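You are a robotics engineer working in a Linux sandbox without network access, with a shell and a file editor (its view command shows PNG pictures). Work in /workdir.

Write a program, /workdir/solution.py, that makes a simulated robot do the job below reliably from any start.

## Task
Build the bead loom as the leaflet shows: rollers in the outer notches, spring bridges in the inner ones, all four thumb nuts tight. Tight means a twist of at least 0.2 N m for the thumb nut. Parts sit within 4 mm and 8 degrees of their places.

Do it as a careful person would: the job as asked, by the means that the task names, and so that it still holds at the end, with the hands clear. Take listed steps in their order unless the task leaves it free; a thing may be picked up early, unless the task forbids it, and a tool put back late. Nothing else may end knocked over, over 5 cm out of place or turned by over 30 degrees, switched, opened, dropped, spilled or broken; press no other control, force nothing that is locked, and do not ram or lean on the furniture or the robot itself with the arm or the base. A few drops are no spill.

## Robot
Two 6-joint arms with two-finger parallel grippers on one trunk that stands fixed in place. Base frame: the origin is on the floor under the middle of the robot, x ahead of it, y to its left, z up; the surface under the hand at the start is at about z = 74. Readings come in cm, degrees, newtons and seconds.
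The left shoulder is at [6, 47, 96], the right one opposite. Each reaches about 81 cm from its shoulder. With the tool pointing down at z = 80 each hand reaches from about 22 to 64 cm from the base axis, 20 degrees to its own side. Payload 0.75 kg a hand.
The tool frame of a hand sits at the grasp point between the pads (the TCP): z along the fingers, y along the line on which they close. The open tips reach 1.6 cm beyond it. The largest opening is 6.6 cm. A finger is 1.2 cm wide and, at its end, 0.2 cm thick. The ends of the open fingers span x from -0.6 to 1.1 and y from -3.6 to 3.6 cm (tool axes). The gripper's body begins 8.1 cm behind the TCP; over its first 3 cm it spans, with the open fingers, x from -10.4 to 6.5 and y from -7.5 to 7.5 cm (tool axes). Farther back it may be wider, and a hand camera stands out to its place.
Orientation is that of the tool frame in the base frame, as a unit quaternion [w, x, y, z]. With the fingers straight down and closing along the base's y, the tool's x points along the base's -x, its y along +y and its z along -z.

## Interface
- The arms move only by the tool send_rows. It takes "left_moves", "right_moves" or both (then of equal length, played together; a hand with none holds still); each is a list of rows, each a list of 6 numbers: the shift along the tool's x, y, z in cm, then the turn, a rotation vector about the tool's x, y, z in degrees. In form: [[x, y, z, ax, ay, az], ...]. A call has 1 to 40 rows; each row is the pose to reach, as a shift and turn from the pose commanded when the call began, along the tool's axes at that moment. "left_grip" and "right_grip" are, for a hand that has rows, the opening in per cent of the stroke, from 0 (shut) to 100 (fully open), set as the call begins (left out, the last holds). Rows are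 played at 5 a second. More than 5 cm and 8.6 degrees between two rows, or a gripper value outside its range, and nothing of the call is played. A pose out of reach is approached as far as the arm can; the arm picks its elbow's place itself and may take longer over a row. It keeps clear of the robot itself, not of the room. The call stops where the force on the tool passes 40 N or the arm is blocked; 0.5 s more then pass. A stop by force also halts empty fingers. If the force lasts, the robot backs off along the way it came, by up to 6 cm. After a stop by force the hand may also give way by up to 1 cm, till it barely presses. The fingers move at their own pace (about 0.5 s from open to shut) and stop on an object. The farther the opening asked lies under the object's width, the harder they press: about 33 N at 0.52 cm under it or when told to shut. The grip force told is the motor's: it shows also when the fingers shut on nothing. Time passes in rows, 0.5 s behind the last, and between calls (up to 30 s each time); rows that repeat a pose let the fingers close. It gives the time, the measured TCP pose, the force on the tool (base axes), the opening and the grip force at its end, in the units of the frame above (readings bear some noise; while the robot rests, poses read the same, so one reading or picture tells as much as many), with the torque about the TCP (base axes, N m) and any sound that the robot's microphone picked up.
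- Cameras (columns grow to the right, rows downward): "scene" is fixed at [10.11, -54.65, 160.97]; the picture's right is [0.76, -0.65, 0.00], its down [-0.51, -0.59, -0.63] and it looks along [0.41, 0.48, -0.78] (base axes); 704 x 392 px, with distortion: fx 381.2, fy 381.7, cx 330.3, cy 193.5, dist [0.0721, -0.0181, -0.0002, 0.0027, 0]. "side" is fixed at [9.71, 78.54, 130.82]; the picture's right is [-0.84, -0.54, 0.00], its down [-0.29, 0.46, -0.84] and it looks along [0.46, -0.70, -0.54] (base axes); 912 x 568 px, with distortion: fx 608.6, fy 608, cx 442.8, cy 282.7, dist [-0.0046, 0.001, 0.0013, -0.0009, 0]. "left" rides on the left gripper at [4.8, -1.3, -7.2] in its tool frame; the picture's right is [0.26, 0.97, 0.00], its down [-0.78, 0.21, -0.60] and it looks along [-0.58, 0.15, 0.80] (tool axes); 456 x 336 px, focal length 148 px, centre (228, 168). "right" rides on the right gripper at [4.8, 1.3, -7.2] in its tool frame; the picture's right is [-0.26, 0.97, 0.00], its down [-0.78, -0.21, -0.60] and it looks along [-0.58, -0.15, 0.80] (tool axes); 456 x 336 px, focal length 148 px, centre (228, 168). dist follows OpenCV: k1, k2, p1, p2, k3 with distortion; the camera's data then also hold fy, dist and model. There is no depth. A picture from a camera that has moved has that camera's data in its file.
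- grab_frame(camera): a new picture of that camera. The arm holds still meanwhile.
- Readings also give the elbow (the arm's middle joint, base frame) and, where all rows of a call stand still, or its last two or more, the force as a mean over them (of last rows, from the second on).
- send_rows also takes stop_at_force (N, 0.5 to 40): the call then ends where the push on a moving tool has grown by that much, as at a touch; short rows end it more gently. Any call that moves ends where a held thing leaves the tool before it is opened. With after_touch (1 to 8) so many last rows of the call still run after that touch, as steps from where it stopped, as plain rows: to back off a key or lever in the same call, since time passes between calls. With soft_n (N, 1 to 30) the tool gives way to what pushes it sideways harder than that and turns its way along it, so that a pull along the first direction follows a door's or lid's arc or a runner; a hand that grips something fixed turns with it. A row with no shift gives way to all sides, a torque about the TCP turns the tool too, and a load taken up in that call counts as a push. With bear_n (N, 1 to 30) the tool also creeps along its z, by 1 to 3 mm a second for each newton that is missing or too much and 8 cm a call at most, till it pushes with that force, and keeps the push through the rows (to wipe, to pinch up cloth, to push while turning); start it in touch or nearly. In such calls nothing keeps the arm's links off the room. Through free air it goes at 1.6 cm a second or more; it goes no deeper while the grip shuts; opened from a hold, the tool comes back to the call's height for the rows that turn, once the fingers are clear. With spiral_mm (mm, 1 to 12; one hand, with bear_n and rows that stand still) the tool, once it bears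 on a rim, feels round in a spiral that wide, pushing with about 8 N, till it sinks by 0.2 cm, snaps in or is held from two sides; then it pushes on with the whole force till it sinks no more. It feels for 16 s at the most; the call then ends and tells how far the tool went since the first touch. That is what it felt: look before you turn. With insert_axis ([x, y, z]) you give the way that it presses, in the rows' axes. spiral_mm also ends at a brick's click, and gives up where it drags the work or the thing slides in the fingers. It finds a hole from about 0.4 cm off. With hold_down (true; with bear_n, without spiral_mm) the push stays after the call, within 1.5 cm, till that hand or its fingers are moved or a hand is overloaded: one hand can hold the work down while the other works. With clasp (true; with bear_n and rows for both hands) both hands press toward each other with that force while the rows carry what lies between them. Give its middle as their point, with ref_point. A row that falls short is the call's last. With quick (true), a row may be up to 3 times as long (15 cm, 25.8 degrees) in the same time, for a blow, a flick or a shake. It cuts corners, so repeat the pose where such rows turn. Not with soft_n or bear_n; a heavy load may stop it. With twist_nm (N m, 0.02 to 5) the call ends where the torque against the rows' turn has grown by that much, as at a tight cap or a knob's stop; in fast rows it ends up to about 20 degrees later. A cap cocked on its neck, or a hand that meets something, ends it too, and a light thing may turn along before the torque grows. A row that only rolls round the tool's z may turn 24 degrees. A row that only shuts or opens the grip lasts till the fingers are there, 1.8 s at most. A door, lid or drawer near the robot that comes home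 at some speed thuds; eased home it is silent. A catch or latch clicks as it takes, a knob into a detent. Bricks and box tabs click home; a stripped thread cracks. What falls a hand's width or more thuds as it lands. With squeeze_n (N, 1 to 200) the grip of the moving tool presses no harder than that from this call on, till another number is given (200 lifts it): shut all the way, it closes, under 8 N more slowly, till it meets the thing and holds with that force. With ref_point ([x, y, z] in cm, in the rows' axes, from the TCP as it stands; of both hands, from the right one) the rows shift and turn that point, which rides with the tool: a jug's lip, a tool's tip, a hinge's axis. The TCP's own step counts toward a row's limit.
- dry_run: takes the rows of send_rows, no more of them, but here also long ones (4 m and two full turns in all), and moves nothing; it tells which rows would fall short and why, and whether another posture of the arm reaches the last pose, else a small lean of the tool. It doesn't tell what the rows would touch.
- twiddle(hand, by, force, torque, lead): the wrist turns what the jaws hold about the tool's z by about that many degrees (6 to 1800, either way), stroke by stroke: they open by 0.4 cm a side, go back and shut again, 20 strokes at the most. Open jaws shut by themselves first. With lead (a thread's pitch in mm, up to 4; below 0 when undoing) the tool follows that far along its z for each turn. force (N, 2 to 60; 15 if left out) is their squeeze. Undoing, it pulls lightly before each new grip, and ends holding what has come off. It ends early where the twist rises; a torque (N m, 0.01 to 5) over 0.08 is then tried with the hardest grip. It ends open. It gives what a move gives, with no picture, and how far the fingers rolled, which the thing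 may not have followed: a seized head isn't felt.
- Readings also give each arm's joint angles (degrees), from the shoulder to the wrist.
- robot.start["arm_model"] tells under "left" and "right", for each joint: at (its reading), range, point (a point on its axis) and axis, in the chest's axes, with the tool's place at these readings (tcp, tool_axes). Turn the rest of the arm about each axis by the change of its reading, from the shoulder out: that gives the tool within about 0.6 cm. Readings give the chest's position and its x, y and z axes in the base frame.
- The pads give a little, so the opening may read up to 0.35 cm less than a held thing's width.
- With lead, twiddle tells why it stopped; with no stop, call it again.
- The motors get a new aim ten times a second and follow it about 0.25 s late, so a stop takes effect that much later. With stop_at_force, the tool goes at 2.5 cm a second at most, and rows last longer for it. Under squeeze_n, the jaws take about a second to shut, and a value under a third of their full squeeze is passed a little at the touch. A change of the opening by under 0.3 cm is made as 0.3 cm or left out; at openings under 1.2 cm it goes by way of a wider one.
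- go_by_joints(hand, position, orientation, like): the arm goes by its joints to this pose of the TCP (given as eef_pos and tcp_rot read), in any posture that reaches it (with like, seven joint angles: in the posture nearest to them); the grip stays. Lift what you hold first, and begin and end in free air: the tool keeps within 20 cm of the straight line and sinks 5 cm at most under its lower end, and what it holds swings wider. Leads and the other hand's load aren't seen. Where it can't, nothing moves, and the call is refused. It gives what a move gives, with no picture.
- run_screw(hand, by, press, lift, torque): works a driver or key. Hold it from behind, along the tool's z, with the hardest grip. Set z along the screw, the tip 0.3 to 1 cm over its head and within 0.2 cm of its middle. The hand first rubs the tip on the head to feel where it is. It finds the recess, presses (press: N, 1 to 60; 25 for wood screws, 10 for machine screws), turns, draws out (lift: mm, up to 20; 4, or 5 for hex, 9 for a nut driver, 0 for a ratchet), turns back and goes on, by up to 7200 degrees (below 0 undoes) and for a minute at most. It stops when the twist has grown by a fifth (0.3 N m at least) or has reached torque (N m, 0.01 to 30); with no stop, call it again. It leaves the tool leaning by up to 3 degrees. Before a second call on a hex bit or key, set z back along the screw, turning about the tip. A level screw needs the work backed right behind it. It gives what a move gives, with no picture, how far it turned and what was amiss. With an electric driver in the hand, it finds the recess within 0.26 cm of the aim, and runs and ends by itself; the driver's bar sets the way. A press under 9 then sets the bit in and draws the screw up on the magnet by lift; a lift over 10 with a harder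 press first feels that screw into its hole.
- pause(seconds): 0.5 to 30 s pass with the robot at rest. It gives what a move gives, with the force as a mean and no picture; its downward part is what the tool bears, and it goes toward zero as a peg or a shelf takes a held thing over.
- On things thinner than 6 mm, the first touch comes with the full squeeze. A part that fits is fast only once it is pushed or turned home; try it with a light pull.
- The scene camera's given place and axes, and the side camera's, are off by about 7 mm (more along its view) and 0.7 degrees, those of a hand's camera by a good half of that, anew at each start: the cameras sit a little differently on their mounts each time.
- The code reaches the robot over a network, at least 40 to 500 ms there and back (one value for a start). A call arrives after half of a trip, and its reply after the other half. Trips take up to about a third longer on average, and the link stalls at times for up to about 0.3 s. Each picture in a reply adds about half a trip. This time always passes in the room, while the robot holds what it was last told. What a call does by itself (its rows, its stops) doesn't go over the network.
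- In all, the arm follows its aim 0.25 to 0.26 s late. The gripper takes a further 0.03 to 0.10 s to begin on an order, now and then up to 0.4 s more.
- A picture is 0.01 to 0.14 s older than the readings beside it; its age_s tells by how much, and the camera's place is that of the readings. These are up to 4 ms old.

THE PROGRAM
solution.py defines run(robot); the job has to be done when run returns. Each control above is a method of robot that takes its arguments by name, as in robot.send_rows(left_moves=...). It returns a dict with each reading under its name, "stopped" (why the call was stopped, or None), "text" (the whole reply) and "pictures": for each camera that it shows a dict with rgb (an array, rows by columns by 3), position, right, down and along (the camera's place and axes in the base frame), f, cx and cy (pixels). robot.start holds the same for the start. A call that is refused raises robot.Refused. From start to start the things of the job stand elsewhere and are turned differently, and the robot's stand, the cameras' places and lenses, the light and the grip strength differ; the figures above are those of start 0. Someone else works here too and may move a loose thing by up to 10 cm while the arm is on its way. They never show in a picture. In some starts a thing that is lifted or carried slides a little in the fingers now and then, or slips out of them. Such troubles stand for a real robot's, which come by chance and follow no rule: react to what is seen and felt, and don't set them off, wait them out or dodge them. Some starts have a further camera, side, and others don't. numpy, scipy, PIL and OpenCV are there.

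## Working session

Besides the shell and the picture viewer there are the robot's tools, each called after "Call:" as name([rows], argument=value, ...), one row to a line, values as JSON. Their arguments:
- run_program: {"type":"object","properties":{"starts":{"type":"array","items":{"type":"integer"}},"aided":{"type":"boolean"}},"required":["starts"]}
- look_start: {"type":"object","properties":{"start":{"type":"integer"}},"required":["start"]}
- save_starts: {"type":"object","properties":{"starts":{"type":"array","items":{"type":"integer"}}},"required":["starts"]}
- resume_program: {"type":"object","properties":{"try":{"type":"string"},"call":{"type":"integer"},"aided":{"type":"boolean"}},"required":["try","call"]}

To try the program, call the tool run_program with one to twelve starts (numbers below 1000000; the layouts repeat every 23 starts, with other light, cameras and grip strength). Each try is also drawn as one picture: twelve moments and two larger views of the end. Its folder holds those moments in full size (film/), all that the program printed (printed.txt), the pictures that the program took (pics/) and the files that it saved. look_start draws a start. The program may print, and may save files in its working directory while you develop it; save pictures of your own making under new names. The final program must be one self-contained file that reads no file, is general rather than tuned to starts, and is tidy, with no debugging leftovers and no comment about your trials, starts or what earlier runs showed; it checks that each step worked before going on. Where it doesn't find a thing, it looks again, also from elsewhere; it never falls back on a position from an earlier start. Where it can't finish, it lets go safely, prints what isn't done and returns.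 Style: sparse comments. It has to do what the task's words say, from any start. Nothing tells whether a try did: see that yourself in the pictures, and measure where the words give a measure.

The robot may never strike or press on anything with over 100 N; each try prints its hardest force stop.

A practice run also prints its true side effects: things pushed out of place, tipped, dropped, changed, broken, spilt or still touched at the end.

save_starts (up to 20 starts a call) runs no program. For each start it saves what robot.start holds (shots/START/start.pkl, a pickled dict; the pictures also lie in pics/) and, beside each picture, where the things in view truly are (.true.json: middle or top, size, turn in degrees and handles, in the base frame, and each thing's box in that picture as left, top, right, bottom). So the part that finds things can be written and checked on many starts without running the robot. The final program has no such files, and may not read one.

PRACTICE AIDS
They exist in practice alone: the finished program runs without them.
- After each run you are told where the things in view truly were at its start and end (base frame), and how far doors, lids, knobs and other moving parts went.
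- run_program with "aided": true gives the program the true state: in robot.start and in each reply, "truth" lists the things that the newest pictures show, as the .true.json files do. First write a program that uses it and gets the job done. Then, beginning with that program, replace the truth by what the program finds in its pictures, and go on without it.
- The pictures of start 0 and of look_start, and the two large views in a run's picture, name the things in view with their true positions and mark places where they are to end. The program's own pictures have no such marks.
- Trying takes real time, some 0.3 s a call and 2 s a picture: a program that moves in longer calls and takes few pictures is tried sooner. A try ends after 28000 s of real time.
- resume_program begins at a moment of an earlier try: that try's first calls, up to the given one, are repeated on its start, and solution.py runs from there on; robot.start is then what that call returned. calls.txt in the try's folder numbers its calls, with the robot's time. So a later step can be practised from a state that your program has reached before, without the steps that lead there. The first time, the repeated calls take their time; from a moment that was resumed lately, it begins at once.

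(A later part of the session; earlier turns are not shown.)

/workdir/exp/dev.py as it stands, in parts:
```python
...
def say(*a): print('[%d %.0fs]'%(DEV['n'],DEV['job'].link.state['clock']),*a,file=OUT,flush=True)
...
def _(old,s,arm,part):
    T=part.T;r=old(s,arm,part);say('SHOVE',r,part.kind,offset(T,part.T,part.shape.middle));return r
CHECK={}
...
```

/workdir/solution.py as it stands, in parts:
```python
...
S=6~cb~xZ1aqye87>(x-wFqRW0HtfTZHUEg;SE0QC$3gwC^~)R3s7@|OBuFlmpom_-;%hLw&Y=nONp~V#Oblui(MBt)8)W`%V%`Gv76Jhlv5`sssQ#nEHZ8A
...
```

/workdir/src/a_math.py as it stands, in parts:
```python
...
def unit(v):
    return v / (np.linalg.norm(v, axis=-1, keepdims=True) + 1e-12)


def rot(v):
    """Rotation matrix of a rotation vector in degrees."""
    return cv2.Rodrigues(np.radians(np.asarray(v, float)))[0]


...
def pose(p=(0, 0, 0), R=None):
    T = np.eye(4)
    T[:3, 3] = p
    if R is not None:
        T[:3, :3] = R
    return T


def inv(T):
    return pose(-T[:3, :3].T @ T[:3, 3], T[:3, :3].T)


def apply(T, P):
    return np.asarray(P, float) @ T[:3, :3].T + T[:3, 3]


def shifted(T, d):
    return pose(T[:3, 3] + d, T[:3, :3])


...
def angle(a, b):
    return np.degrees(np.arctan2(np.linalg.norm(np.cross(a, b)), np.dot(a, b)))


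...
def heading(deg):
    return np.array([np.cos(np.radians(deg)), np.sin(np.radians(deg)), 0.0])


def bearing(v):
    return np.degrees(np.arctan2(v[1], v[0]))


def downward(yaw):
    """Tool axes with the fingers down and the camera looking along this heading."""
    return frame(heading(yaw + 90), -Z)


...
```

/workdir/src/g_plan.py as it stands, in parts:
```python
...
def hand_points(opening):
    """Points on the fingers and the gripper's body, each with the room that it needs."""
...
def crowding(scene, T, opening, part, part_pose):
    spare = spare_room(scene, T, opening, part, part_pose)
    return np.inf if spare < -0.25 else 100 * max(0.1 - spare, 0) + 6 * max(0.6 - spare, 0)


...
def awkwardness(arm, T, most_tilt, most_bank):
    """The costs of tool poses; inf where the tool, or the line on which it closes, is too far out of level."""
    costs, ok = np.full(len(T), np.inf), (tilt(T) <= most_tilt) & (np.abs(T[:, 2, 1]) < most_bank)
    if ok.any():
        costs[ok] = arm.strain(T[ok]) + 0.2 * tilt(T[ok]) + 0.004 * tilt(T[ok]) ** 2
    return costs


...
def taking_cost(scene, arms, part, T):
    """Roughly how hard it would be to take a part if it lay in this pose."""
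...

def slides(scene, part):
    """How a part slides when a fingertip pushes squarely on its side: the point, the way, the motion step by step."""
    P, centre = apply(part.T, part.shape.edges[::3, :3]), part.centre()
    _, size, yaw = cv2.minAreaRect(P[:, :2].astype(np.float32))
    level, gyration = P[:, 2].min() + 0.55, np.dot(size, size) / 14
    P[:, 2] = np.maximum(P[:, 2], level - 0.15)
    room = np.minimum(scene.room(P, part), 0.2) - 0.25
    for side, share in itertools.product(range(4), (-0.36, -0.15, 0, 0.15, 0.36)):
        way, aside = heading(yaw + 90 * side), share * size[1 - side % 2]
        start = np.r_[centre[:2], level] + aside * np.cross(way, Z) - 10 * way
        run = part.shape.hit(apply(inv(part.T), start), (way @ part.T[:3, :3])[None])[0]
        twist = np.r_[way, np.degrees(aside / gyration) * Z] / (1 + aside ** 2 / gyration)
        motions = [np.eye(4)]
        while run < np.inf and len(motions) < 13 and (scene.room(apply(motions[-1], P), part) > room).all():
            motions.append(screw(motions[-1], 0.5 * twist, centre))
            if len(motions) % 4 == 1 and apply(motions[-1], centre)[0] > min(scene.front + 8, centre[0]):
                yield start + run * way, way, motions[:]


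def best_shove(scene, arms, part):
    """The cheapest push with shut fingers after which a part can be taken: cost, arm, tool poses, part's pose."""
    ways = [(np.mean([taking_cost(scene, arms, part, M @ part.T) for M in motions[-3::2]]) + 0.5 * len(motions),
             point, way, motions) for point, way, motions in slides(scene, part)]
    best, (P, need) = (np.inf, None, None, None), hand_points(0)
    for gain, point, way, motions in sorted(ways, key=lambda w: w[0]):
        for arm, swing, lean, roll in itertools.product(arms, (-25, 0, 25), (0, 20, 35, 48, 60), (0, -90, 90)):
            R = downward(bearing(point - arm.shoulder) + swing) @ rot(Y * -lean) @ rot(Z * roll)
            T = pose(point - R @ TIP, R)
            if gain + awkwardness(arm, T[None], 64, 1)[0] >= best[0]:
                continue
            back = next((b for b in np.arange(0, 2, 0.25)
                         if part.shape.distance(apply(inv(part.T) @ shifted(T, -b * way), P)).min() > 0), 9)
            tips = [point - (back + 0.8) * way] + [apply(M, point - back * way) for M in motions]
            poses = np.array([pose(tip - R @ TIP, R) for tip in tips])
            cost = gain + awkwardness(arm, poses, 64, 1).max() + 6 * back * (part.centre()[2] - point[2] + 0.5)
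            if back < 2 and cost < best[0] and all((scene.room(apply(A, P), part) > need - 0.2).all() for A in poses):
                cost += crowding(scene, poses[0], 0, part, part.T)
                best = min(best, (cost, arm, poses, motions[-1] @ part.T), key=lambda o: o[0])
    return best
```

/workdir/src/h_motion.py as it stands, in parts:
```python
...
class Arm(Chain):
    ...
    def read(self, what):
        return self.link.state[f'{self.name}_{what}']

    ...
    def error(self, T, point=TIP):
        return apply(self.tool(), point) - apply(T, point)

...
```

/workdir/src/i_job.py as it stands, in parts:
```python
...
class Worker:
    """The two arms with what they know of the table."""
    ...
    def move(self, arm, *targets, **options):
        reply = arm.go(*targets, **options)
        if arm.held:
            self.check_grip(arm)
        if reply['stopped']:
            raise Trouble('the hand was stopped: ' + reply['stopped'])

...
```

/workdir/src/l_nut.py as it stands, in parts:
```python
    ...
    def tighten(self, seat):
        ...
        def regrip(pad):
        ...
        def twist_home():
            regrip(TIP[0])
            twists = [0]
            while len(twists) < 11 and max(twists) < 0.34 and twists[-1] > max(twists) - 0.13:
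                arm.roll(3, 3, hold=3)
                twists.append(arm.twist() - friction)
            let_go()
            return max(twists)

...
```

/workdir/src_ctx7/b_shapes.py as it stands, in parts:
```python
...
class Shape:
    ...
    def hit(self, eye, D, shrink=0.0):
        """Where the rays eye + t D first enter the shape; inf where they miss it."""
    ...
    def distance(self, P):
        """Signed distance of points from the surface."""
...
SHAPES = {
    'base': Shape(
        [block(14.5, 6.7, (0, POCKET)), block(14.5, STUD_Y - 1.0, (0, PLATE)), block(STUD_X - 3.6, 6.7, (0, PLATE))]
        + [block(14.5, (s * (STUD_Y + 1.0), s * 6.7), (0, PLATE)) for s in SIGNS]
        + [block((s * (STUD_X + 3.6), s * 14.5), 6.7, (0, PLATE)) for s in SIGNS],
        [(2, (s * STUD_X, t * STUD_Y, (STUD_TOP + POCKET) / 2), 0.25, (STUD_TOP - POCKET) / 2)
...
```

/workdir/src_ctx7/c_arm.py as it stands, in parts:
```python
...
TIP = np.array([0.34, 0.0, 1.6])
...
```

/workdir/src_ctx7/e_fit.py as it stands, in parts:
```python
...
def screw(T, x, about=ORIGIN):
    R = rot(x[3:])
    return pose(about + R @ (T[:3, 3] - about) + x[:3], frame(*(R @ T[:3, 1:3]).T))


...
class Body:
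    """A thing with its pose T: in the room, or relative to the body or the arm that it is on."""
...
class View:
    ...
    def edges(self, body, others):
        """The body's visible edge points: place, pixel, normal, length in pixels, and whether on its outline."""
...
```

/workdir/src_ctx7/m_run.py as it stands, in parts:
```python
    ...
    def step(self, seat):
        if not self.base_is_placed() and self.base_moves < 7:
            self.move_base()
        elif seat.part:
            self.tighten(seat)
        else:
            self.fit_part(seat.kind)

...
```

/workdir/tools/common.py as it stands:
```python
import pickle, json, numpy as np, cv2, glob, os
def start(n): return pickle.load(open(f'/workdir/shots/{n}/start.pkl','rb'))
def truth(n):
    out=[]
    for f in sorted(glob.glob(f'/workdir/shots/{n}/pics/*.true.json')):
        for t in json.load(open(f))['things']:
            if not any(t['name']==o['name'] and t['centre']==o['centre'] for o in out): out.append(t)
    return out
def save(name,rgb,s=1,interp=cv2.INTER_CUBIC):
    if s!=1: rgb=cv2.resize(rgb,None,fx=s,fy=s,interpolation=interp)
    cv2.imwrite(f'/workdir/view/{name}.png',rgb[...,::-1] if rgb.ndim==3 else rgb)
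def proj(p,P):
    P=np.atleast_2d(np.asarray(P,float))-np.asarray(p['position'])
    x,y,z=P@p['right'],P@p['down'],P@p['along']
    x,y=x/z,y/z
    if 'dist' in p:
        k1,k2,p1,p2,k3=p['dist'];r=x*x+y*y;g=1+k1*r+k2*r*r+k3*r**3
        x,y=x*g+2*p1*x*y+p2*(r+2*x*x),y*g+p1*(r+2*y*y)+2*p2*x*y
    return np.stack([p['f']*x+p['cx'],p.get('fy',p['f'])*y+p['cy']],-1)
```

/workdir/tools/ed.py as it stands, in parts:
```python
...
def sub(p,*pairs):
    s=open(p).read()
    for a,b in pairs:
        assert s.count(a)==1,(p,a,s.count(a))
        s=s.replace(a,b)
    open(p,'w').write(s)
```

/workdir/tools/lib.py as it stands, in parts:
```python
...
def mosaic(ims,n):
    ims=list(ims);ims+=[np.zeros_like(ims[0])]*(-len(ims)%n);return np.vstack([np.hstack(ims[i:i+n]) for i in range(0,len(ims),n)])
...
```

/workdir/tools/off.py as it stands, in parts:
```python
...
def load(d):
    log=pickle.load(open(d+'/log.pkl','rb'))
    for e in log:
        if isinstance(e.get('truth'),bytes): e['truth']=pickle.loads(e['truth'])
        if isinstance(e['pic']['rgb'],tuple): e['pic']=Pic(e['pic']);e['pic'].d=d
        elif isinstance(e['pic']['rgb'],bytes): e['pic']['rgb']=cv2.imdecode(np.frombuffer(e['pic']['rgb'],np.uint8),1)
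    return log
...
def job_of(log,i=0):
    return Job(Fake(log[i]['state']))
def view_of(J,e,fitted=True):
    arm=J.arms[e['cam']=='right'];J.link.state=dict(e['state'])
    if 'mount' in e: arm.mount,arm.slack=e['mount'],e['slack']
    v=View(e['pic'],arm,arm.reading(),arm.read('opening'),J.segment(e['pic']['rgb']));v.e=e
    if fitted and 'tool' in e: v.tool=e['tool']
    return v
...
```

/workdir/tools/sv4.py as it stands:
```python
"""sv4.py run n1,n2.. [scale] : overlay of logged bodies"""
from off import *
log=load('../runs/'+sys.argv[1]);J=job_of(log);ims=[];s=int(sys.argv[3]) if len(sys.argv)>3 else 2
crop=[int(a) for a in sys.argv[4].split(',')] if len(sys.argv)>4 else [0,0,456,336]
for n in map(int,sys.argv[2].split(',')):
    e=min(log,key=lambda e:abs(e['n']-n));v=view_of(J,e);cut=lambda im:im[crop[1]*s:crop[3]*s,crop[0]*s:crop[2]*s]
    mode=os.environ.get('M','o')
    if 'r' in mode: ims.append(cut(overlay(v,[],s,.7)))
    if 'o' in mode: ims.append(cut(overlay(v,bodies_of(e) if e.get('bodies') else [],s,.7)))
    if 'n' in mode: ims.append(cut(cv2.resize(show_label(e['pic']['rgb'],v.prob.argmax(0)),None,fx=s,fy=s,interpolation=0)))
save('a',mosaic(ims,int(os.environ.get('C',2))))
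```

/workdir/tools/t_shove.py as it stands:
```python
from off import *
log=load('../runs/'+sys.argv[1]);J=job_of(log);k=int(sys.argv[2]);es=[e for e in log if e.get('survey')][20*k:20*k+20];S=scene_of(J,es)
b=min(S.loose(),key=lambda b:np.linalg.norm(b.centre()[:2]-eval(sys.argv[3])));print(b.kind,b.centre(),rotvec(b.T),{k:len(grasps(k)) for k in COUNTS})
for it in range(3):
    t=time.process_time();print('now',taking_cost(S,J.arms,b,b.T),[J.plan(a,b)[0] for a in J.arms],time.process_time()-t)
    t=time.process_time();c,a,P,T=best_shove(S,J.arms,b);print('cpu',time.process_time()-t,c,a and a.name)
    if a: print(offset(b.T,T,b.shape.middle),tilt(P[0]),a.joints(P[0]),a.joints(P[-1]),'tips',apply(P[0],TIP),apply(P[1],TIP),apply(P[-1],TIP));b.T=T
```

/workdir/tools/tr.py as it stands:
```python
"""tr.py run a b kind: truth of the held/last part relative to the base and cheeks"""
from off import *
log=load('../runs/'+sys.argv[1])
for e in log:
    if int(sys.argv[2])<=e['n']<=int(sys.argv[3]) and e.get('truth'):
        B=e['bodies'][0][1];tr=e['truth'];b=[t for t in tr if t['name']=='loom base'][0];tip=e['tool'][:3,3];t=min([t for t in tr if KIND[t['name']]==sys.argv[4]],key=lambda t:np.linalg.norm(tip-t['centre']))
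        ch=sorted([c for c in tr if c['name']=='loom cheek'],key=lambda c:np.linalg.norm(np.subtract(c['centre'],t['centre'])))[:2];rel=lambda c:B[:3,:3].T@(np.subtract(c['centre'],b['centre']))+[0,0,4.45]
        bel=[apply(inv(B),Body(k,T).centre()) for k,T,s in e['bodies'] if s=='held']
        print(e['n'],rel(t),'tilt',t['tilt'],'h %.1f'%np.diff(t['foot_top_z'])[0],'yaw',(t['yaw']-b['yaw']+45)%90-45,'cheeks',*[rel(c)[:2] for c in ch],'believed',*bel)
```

View /workdir/view/a.png

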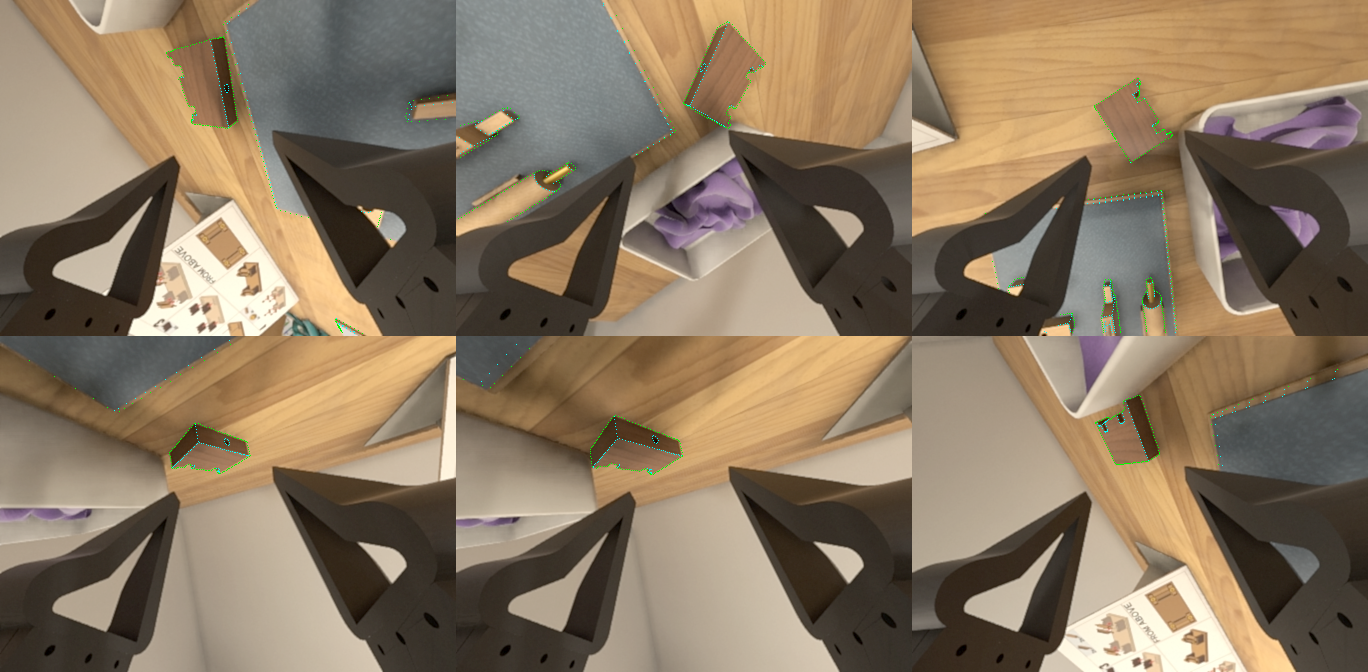

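```bash
cd /workdir; PYTHONPATH=tools python3 - <<'EOF'
from ed import *
s=open('src/g_plan.py').read();i=s.index('def slides(')
s=s[:i]+'''def slides(scene, part):
    """How a part slides when a fingertip pushes squarely on its side: the point, the way, the motion step by step."""
    P, centre = apply(part.T, part.shape.edges[::3, :3]), part.centre()
    _, size, yaw = cv2.minAreaRect(P[:, :2].astype(np.float32))
    level, gyration = P[:, 2].min() + 0.55, np.dot(size, size) / 14
    P[:, 2] = np.maximum(P[:, 2], level - 0.15)
    room = np.minimum(scene.room(P, part), 0.2) - 0.25
    for side, share in itertools.product(range(4), (-0.3, -0.12, 0, 0.12, 0.3)):
        way, aside = heading(yaw + 90 * side), share * size[1 - side % 2]
        start = np.r_[centre[:2], level] + aside * np.cross(way, Z) - 10 * way
        run = part.shape.hit(apply(inv(part.T), start), (way @ part.T[:3, :3])[None])[0]
        twist = np.r_[way, np.degrees(aside / gyration) * Z] / (1 + aside ** 2 / gyration)
        motions = [np.eye(4)]
        while run < np.inf and len(motions) < 16 and (scene.room(apply(motions[-1], P), part) > room).all():
            motions.append(screw(motions[-1], 0.5 * twist, centre))
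            if len(motions) % 5 == 1 and apply(motions[-1], centre)[0] > min(scene.front + 8, centre[0]):
                yield start + run * way, way, motions[:]


def best_shove(scene, arms, part):
    """The cheapest push with shut fingers after which a part can be taken: cost, arm, tool poses, part's pose."""
    ways = [(np.mean([taking_cost(scene, arms, part, M @ part.T) for M in motions[-3::2]]) + 0.5 * len(motions),
             point, way, motions) for point, way, motions in slides(scene, part)]
    best, (P, need) = (np.inf, None, None, None), hand_points(0)
    leans = [downward(swing) @ rot(Y * -lean) @ rot(Z * roll)
             for swing in range(-60, 61, 20) for lean in (10, 25, 38, 50, 60) for roll in range(-90, 91, 45)]
    for (gain, point, way, motions), arm in itertools.product(sorted(ways, key=lambda w: w[0]), arms):
        starts = np.array([pose(point - R @ TIP, R) for R in rot(Z * bearing(point - arm.shoulder)) @ leans])
        for T, cost in zip(starts, gain + awkwardness(arm, starts, 64, 1)):
            if cost >= best[0] or (scene.room(apply(T, P), part) < need - 0.5).any():
                continue
            back = next((b for b in np.arange(0, 2, 0.25)
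                         if part.shape.distance(apply(inv(part.T) @ shifted(T, -b * way), P)).min() > 0), 9)
            tips = [point - (back + 0.8) * way] + [apply(M, point - back * way) for M in motions]
            poses = np.array([shifted(T, tip - point) for tip in tips])
            cost = gain + awkwardness(arm, poses, 64, 1).max() + 6 * back * (part.centre()[2] - point[2] + 0.5)
            if back < 2 and cost < best[0] and all((scene.room(apply(A, P), part) > need - 0.2).all() for A in poses):
                cost += crowding(scene, poses[0], 0, part, part.T)
                best = min(best, (cost, arm, poses, motions[-1] @ part.T), key=lambda o: o[0])
    return best
'''
open('src/g_plan.py','w').write(s)
sub('src/l_nut.py',("regrip(TIP[0])","regrip(0.2)"),
("while len(twists) < 11 and max(twists) < 0.34 and twists[-1] > max(twists) - 0.13:","while len(twists) < 16 and max(twists) < 0.34:"))
sub('exp/dev.py',("""    T=part.T;r=old(s,arm,part);""","""    def mv(a,*t,**k): Worker.move(s,a,*t,**k);say('    push err',a.error(t[-1]),'F',a.read('wrist_force'))
    T=part.T;s.move=mv
    try: r=old(s,arm,part)
    finally: del s.move
    """))
EOF
cd tools; sed -i 's/range(3)/range(2)/' t_shove.py; python3 t_shove.py 016_start54 3 70,-33;  python3 t_shove.py 017_start77 2 70,-33; python3 t_shove.py 016_start60 3 77,44; grep -A4 SHOVE ../runs/017_start{83,76,75,79}/dev.txt | cut -c1-170
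```

```text
cheek [ 71.54 -31.64  74.79] [75.31 58.46 59.49] {'cheek': 3384, 'roller': 1350, 'bridge': 2496, 'bar': 3132, 'nut': 4104}
now 205.68297322768848 [inf, inf] 0.37272404199999976
cpu 2.6560144699999997 181.62794042234577 right
[  0.79   2.17  -0.     0.     0.   -15.47] 38.00000000007335 [ 19.52 -11.43  31.95 -41.01  61.02 131.66] [ 22.93  -7.34  23.51 -39.77  66.42 131.27] tips [ 69.45 -37.35  74.39] [ 69.64 -36.58  74.39] [ 69.19 -33.72  74.39]
now 108.71242068860313 [inf, np.float64(174.81632604487345)] 0.7530932110000013
cpu 3.236096099000001 88.63794925190558 right
[  1.09   1.27  -0.    -0.    -0.   -28.13] 25.00000000012289 [ 18.41 -16.84  38.16 -22.05  52.5  -34.14] [ 22.01 -10.72  25.66 -21.48  59.69 -33.17] tips [ 68.3  -33.27  74.39] [ 68.69 -32.58  74.39] [ 68.74 -29.22  74.39]
cheek [ 71.48 -31.61  74.83] [75.19 58.41 59.05] {'cheek': 3384, 'roller': 1350, 'bridge': 2496, 'bar': 3132, 'nut': 4104}
now 202.00154384707173 [inf, inf] 0.5586207860000005
cpu 4.605843121 194.26124642854228 right
[  0.8    2.17  -0.     0.     0.   -15.5 ] 38.00000000007335 [ 19.58 -11.78  32.55 -41.11  60.84 131.87] [ 22.99  -7.7   24.15 -39.84  66.22 131.48] tips [ 69.36 -37.32  74.45] [ 69.56 -36.54  74.45] [ 69.12 -33.68  74.45]
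now 149.8146049930897 [inf, np.float64(167.51985288195783)] 0.9564953420000002
cpu 3.2788063629999993 94.60152236786848 right
[ 1.24  2.17 -0.   -0.   -0.    0.  ] 38.00000000007335 [ 20.23 -18.71  47.29 -42.65  42.12 -14.9 ] [ 22.33 -11.97  33.24 -38.51  48.91 -19.52] tips [ 69.54 -34.27  74.45] [ 69.94 -33.57  74.45] [ 71.18 -31.4   74.45]
cheek [77.07 43.59 76.66] [-0.39 -0.22 71.11] {'cheek': 3384, 'roller': 1350, 'bridge': 2496, 'bar': 3132, 'nut': 4104}
now 333.4151756391708 [inf, inf] 0.03908099499999995
cpu 4.5074647 105.59636380427402 left
[ -4.79  -4.59  -0.    -0.     0.   -58.56] 50.000000000048075 [  7.16  -5.82  26.35 -44.11  30.41  58.31] [ -1.93 -14.05  43.7  -50.42  18.18  60.97] tips [79.39 48.66 74.45] [79.13 47.9  74.45] [77.04 39.49 74.45]
now 31.212802838667052 [np.float64(26.197230315753476), inf] 0.058320485999999505
cpu 8.327750975999999 55.39186768140276 left
[  2.29   0.19  -0.     0.     0.   -19.52] 25.00000000012289 [-11.51 -24.59  53.97  16.    38.65  55.37] [ -9.24 -18.04  40.51  12.84  44.84  60.92] tips [67.72 38.54 74.45] [68.5  38.72 74.45] [70.92 40.19 74.45]
../runs/017_start83/dev.txt:[213 507s] SHOVE True cheek [  3.51   3.82   0.04   0.    -0.   -54.04]
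../runs/017_start83/dev.txt-[213 507s] checkpoint
../runs/017_start83/dev.txt-[217 516s] inspect cheek [78.68 45.99 76.59] up [-0.01  0.01  1.  ] moved [  2.84 135.67] fix [-0.01 -0.06  0.02  0.   -0.08 -0.07]
../runs/017_start83/dev.txt-[217 516s] take left cheek tilt 45 cost 30 w 1.8 q [-10.  -8.  25.  40.  43.  94.]
../runs/017_start83/dev.txt-[224 533s]   held [ 0.08  0.07 -0.22 -1.58 -2.53  0.76] support [173. 238.] fill 0.94 open 1.7
--
../runs/017_start76/dev.txt:[780 1593s] SHOVE True bridge [ -1.27   0.71   0.08   0.     0.   -34.57]
../runs/017_start76/dev.txt-[780 1593s] checkpoint
../runs/017_start76/dev.txt-[784 1604s] inspect bridge [72.95 69.31 74.61] up [-0.  1. -0.] moved [0.19 2.07] fix [-0.02  0.03 -0.03  0.01  0.04  0.04]
../runs/017_start76/dev.txt-[784 1604s] TROUBLE the bridge does not look as it should
```

```bash
cd /workdir; grep -n "TROUBLE\|UNSEATED\|ADOPTED\|base False" runs/017_start{76,75,79,83}/dev.txt | cut -c1-170; awk '/inspect bridge/{f=1} f' runs/017_start76/dev.txt | head -42 | cut -c1-150
```

```text
runs/017_start76/dev.txt:122:[445 876s] TROUBLE the bridge does not sit down
runs/017_start76/dev.txt:128:[496 970s] TROUBLE no loose bridge is in sight
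runs/017_start76/dev.txt:132:[542 1095s] TROUBLE the bridge is no longer where it was
runs/017_start76/dev.txt:136:[591 1196s] TROUBLE the bridge does not look as it should
runs/017_start76/dev.txt:139:[635 1276s] TROUBLE no loose bridge is in sight
runs/017_start76/dev.txt:142:[677 1360s] TROUBLE no loose bridge is in sight
runs/017_start76/dev.txt:147:[724 1472s] TROUBLE the bridge does not look as it should
runs/017_start76/dev.txt:154:[784 1604s] TROUBLE the bridge does not look as it should
runs/017_start75/dev.txt:69:[261 518s] TROUBLE the cheek does not go into its seat
runs/017_start75/dev.txt:76:[321 652s] TROUBLE the fingers do not get down
runs/017_start75/dev.txt:154:[565 1070s] TROUBLE the fingers did not close on the bar
runs/017_start75/dev.txt:177:[648 1216s] TROUBLE the bar does not sit down
runs/017_start75/dev.txt:261:[971 1764s] TROUBLE no loose nut is in sight
runs/017_start79/dev.txt:9:[115 235s] TROUBLE the cheek has slipped out
runs/017_start79/dev.txt:76:[323 601s] TROUBLE the hand was stopped: stopped in row 7 (right hand): the force on the tool passed its limit at 49 N (the readings are from 
runs/017_start79/dev.txt:138:[526 952s] TROUBLE the bar is no longer where it was
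runs/017_start83/dev.txt:145:[453 997s] TROUBLE no loose bar is in sight
runs/017_start83/dev.txt:222:[786 1690s] TROUBLE the fingers did not close on the nut
runs/017_start83/dev.txt:224:[832 1786s] UNSEATED nut [-10.    4.8] truth (array([ 0.04, -9.63,  0.  ]), 14.0, 0)
runs/017_start83/dev.txt:226:[832 1786s] TROUBLE no loose nut is in sight
runs/017_start83/dev.txt:245:[1052 2273s]    base False [0. 0.] support 3 55
runs/017_start83/dev.txt:247:[1052 2273s] TROUBLE the base is not where it was
[386 797s] inspect bridge [ 53.88 -42.69  76.35] up [-0.02  0.    1.  ] moved [  0.16 179.76] fix [-0.09 -0.01 -0.14  0.05 -0.04 -0.07]
[386 797s] take right bridge tilt 1 cost 0 w 1.2 q [  5. -38.  73.   1.  56.  25.]
[394 807s]   held [-0.05 -0.02  0.28  0.29 -1.67  0.21] support [135. 187.] fill 0.91 open 1.09
[396 813s]   held [-0.02 -0.01  0.26 -0.34  0.19  0.13] support [140. 190.] fill 0.77 open 1.09
[396 813s]     misfit [ 0.37  0.04  1.68 -0.41  0.09  0.34] F [-0.3, 1.0, 1.1]
[401 820s]     misfit [-0.2   0.17  0.81  0.65  0.29 -0.19] F [-0.7, 0.3, 11.2]
[402 822s]     misfit [-0.24  0.22  0.8   0.78  0.4  -0.08] F [-3.3, -1.8, 16.2]
[404 824s]     misfit [-0.12  0.16  0.8   0.58  0.54  0.11] F [-1.7, -1.2, 0.4]
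[408 830s]     misfit [-0.08  0.15  0.77  0.33  0.13  0.3 ] F [-1.5, -1.1, 6.0]
[409 832s]     misfit [-0.1   0.2   0.74  0.45  0.12  0.64] F [-3.2, -4.0, 11.0]
[411 835s]     misfit [-0.07  0.1   0.77  0.35  0.18  0.28] F [0.9, 0.9, 0.2]
[418 843s]     misfit [-0.03 -0.02  0.71  0.25  0.31  0.15] F [-1.6, -1.4, 4.2]
[419 845s]     misfit [-0.04  0.1   0.6   0.61  0.4   0.37] F [-0.6, -2.0, 7.3]
[421 848s]     misfit [ 0.02  0.06  0.57 -0.08  0.25  0.02] F [3.0, 2.3, -1.4]
[422 850s]     misfit [0.   0.13 0.43 0.14 0.11 0.13] F [-3.3, -4.3, 14.7]
[423 850s]     misfit [0.02 0.1  0.44 0.23 0.19 0.19] F [-3.3, -4.3, 14.7]
[425 852s]     misfit [0.01 0.07 0.96 0.01 0.08 0.21] F [0.7, 0.0, -4.0]
[430 859s]     misfit [0.02 0.1  0.42 0.1  0.27 0.09] F [-0.3, -1.2, 2.9]
[431 861s]     misfit [-0.01  0.15  0.41  0.33  0.24  0.2 ] F [-2.7, -3.9, 14.2]
[432 861s]     misfit [0.02 0.09 0.44 0.47 0.33 0.26] F [-2.7, -3.9, 14.2]
[434 863s]   held [ 0.03 -0.03 -0.02  2.03  0.03  0.89] support [130. 199.] fill 0.75 open 1.09
[434 863s]     misfit [ 0.03  0.08  0.85  0.22 -1.77 -0.48] F [1.0, -1.3, -3.2]
[441 872s]     misfit [ 0.06  0.03  0.51 -0.27 -0.05 -0.25] F [0.5, 0.7, 1.8]
[442 874s]     misfit [ 0.02  0.14  0.45  0.09  0.04 -0.03] F [-1.8, -3.2, 16.1]
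[443 874s]     misfit [ 0.06  0.09  0.44  0.07  0.05 -0.12] F [-1.8, -3.2, 16.1]
[445 876s] TROUBLE the bridge does not sit down
[446 878s] set_down [ 53. -22.  74.] [0. 0. 1.] tilt 2
[448 882s]   held [-0.2  -0.02  0.38 -1.54 -1.26 -0.43] support [131. 198.] fill 0.86 open 1.09
[448 882s]    base True [0.14 0.1 ] support 26 85
[496 970s] survey 14 base [ 35.79  -5.62 -79.32] stretch 54.0 front 28.0 [[36.0, -5.4, 101.0]] [-0.  -0.4  0.7 -2.  -2.4  3.5] [-0.4  0.1  0.1  1.   0
[496 970s] checkpoint
[496 970s] TROUBLE no loose bridge is in sight
[538 1067s] survey 16 base [ 36.02  -5.69 -79.2 ] stretch 54.2 front 29.0 [[36.0, -5.4, 101.0]] [ 0.1  0.1 -0.3 -2.  -1.7  3.6] [-0.7  0.1 -0.4  1.1  
[538 1067s] checkpoint
[542 1095s] inspect bridge [72.15 73.31 75.44] up [-0.01  0.02  1.  ] moved [0.08 1.04] fix [-0. -0.  0.  0. -0.  0.]
[542 1095s] TROUBLE the bridge is no longer where it was
[586 1170s] survey 16 base [ 35.84  -5.64 -79.18] stretch 54.1 front 29.0 [[36.0, -5.4, 101.0]] [-0.  -0.4  0.3 -2.  -1.8  3.5] [-0.6  0.1 -0.1  1.1  
[586 1170s] checkpoint
[591 1196s] inspect bridge [74.9  64.93 74.6 ] up [-0.01  1.   -0.  ] moved [0.12 0.5 ] fix [-0.04  0.07 -0.    0.06  0.06  0.06]
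[591 1196s] TROUBLE the bridge does not look as it should
[635 1276s] survey 14 base [ 35.86  -5.58 -79.24] stretch 54.0 front 28.0 [[36.0, -5.4, 101.0]] [ 0.2 -0.2  0.2 -2.1 -1.8  3.8] [-0.7  0.1 -0.2  1.2  
[635 1276s] checkpoint
```

```bash
cd /workdir/tools; python3 tr.py 017_start76 392 449 bridge; M=ro C=4 python3 sv4.py 017_start76 394,396,424,445 2 110,0,340,336
```

```text
394 [39.78 10.35  4.95] tilt 1 h 3.0 yaw -32.0 cheeks [9.92 4.76] [ 9.95 -4.83] believed [40.32 10.13  4.67]
396 [8.36 0.03 8.85] tilt 1 h 3.2 yaw 1.0 cheeks [9.88 4.83] [ 9.98 -4.76] believed [8.47 0.04 8.74]
398 [8.16 0.07 8.45] tilt 1 h 3.2 yaw 1.0 cheeks [9.88 4.83] [ 9.98 -4.76] believed [8.25 0.01 8.3 ]
404 [7.88 0.22 8.05] tilt 1 h 3.0 yaw 0.0 cheeks [9.88 4.83] [ 9.88 -4.74] believed [7.98 0.16 7.86]
406 [7.96 0.11 8.25] tilt 0 h 3.1 yaw 0.0 cheeks [9.88 4.83] [ 9.89 -4.74] believed [8.14 0.04 8.05]
411 [7.86 0.12 7.95] tilt 0 h 3.1 yaw 1.0 cheeks [9.89 4.82] [ 9.88 -4.75] believed [8.03 0.1  7.83]
413 [ 8.1  -0.24  8.25] tilt 1 h 3.1 yaw 1.0 cheeks [ 9.88 -4.76] [9.89 4.82] believed [ 8.24 -0.29  8.12]
421 [7.98 0.19 7.85] tilt 4 h 3.7 yaw 1.0 cheeks [9.89 4.81] [ 9.88 -4.76] believed [8.12 0.06 7.63]
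423 [7.88 0.21 7.65] tilt 5 h 3.9 yaw 1.0 cheeks [9.89 4.81] [ 9.88 -4.76] believed [8.12 0.1  7.5 ]
425 [7.98 0.19 8.25] tilt 5 h 3.9 yaw 1.0 cheeks [9.89 4.82] [ 9.88 -4.75] believed [8.11 0.07 8.03]
427 [7.86 0.12 8.65] tilt 5 h 4.0 yaw 1.0 cheeks [9.89 4.82] [ 9.88 -4.75] believed [8.01 0.03 8.47]
432 [7.88 0.21 7.65] tilt 5 h 3.9 yaw 1.0 cheeks [9.89 4.81] [ 9.88 -4.76] believed [8.12 0.09 7.5 ]
434 [7.88 0.22 8.05] tilt 5 h 3.9 yaw 1.0 cheeks [9.89 4.83] [ 9.88 -4.75] believed [8.13 0.08 7.91]
436 [7.7  0.36 8.55] tilt 5 h 4.0 yaw 1.0 cheeks [9.88 4.83] [ 9.88 -4.74] believed [7.92 0.19 8.41]
443 [7.88 0.21 7.65] tilt 5 h 3.9 yaw 1.0 cheeks [9.89 4.82] [ 9.88 -4.76] believed [8.16 0.09 7.5 ]
445 [8.08 0.18 8.25] tilt 5 h 4.0 yaw 2.0 cheeks [9.98 4.81] [ 9.98 -4.77] believed [8.14 0.07 8.06]
448 [18.77 14.15  4.75] tilt 6 h 4.1 yaw 20.0 cheeks [9.98 4.82] [ 9.99 -4.75] believed [19.04 14.1   4.26]
```

View /workdir/view/a.png

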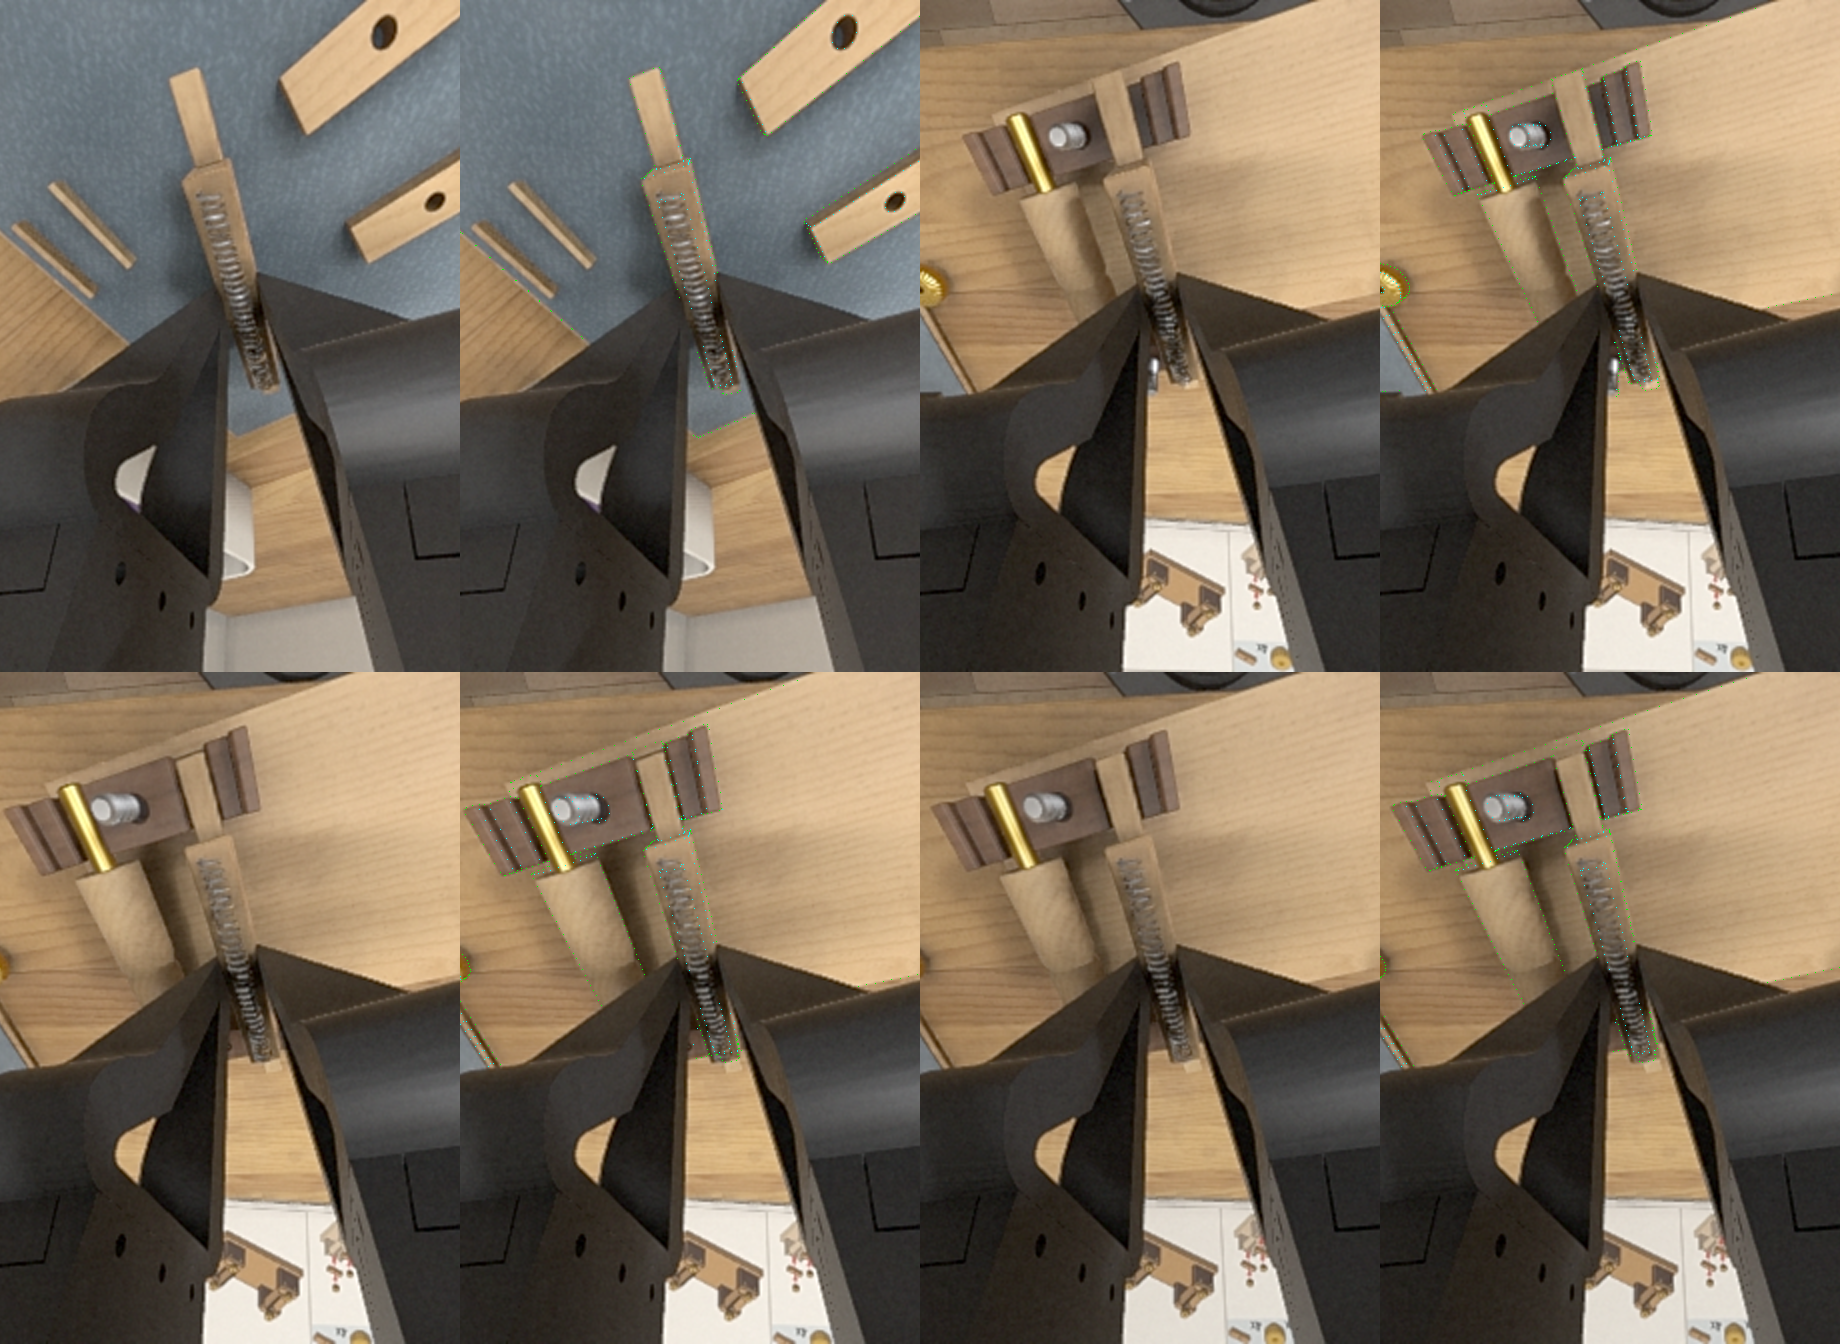

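```bash
cd /workdir/tools; grep -n "def overlay" -A16 lib.py; cat > closeups.py <<'EOF'
"""closeups.py kind runs.. : nearest clear views of a kind, raw + model edges"""
from off import *
kind=sys.argv[1];C=[]
for r in sys.argv[2:]:
    log=load('../runs/'+r);J=job_of(log)
    for e in log:
        if not e.get('bodies'): continue
        cam=e['tool']@e['mount']
        for k,T,st in e['bodies']:
            if k==kind and st!='held':
                Q=apply(inv(cam)@T,SHAPES[k].corners);u=148*Q[:,:2]/Q[:,2:]+[228,168]
                if Q[:,2].min()>3 and u.min()>5 and u[:,0].max()<450 and u[:,1].max()<175:
                    eye=apply(inv(T),cam[:3,3]);C.append((Q[:,2].mean(),np.abs(unit(eye)),J,e,T,u))
C.sort(key=lambda c:c[0]);S=[]
for c in C:
    if all(angle(c[1],s[1])>17 for s in S) and len(S)<8: S.append(c)
ims=[]
for _,d,J,e,T,u in S:
    v=view_of(J,e);m=(u.min(0)+u.max(0))/2;s=440/(np.ptp(u,axis=0).max()+8);M=np.array([[s,0,225-s*m[0]],[0,s,225-s*m[1]]]);im=cv2.warpAffine(e['pic']['rgb'],M,(450,450),flags=cv2.INTER_CUBIC);ims.append(im.copy())
    for p in v.edges(Body(kind,T),[])[1]: cv2.circle(im,tuple((M@[*p,1]).round().astype(int).tolist()),1,(0,255,0),-1)
    ims.append(im);print(e['n'],d)
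save('a',mosaic(ims,4))
EOF
python3 closeups.py bridge 016_start49 017_start76 017_start75 017_start79 017_start83
```

```text
26:def overlay(v,bodies,s=3,gamma=1):
27-    im=cv2.resize((255*(v.rgb/255)**gamma).astype(np.uint8),None,fx=s,fy=s,interpolation=cv2.INTER_CUBIC)
28-    for b in bodies:
29-        P,u,n,l,rim=v.edges(b,bodies);c=v.clear[u[:,1].astype(int),u[:,0].astype(int)]>.5
30-        for (x,y),r in zip(((u+.5)*s-.5)[c],rim[c]): cv2.circle(im,(int(round(x)),int(round(y))),0 if s<3 else 1,(0,255,0) if r else (0,255,255),-1)
31-    return im
32-def render(v,bodies):
33-    depth=np.full((336,456),np.inf);idx=np.full((336,456),-1);eye=v.camera()[:3,3]
34-    for i,b in enumerate(bodies):
35-        T=b.pose(v);u,z=v.project(apply(T,list(itertools.product(*zip(b.shape.low,b.shape.high)))))
36-        if z.max()<1: continue
37-        x0,y0=np.clip(u.min(0)-2,0,[456,336]).astype(int);x1,y1=np.clip(u.max(0)+3,0,[456,336]).astype(int)
38-        if z.min()<1: x0,y0,x1,y1=0,0,456,336
39-        if x1<=x0 or y1<=y0: continue
40-        t=b.shape.hit(apply(inv(T),eye),v.rays(UV[y0:y1,x0:x1].reshape(-1,2))@T[:3,:3]).reshape(y1-y0,x1-x0);m=t<depth[y0:y1,x0:x1]
41-        depth[y0:y1,x0:x1][m]=t[m];idx[y0:y1,x0:x1][m]=i
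42-    return idx,depth
641 [0.31 0.48 0.82]
751 [0.33 0.13 0.94]
813 [0.27 0.72 0.64]
485 [0.01 0.3  0.95]
589 [0.73 0.5  0.46]
722 [0.75 0.65 0.13]
302 [0.48 0.79 0.39]
605 [0.43 0.9  0.06]
```

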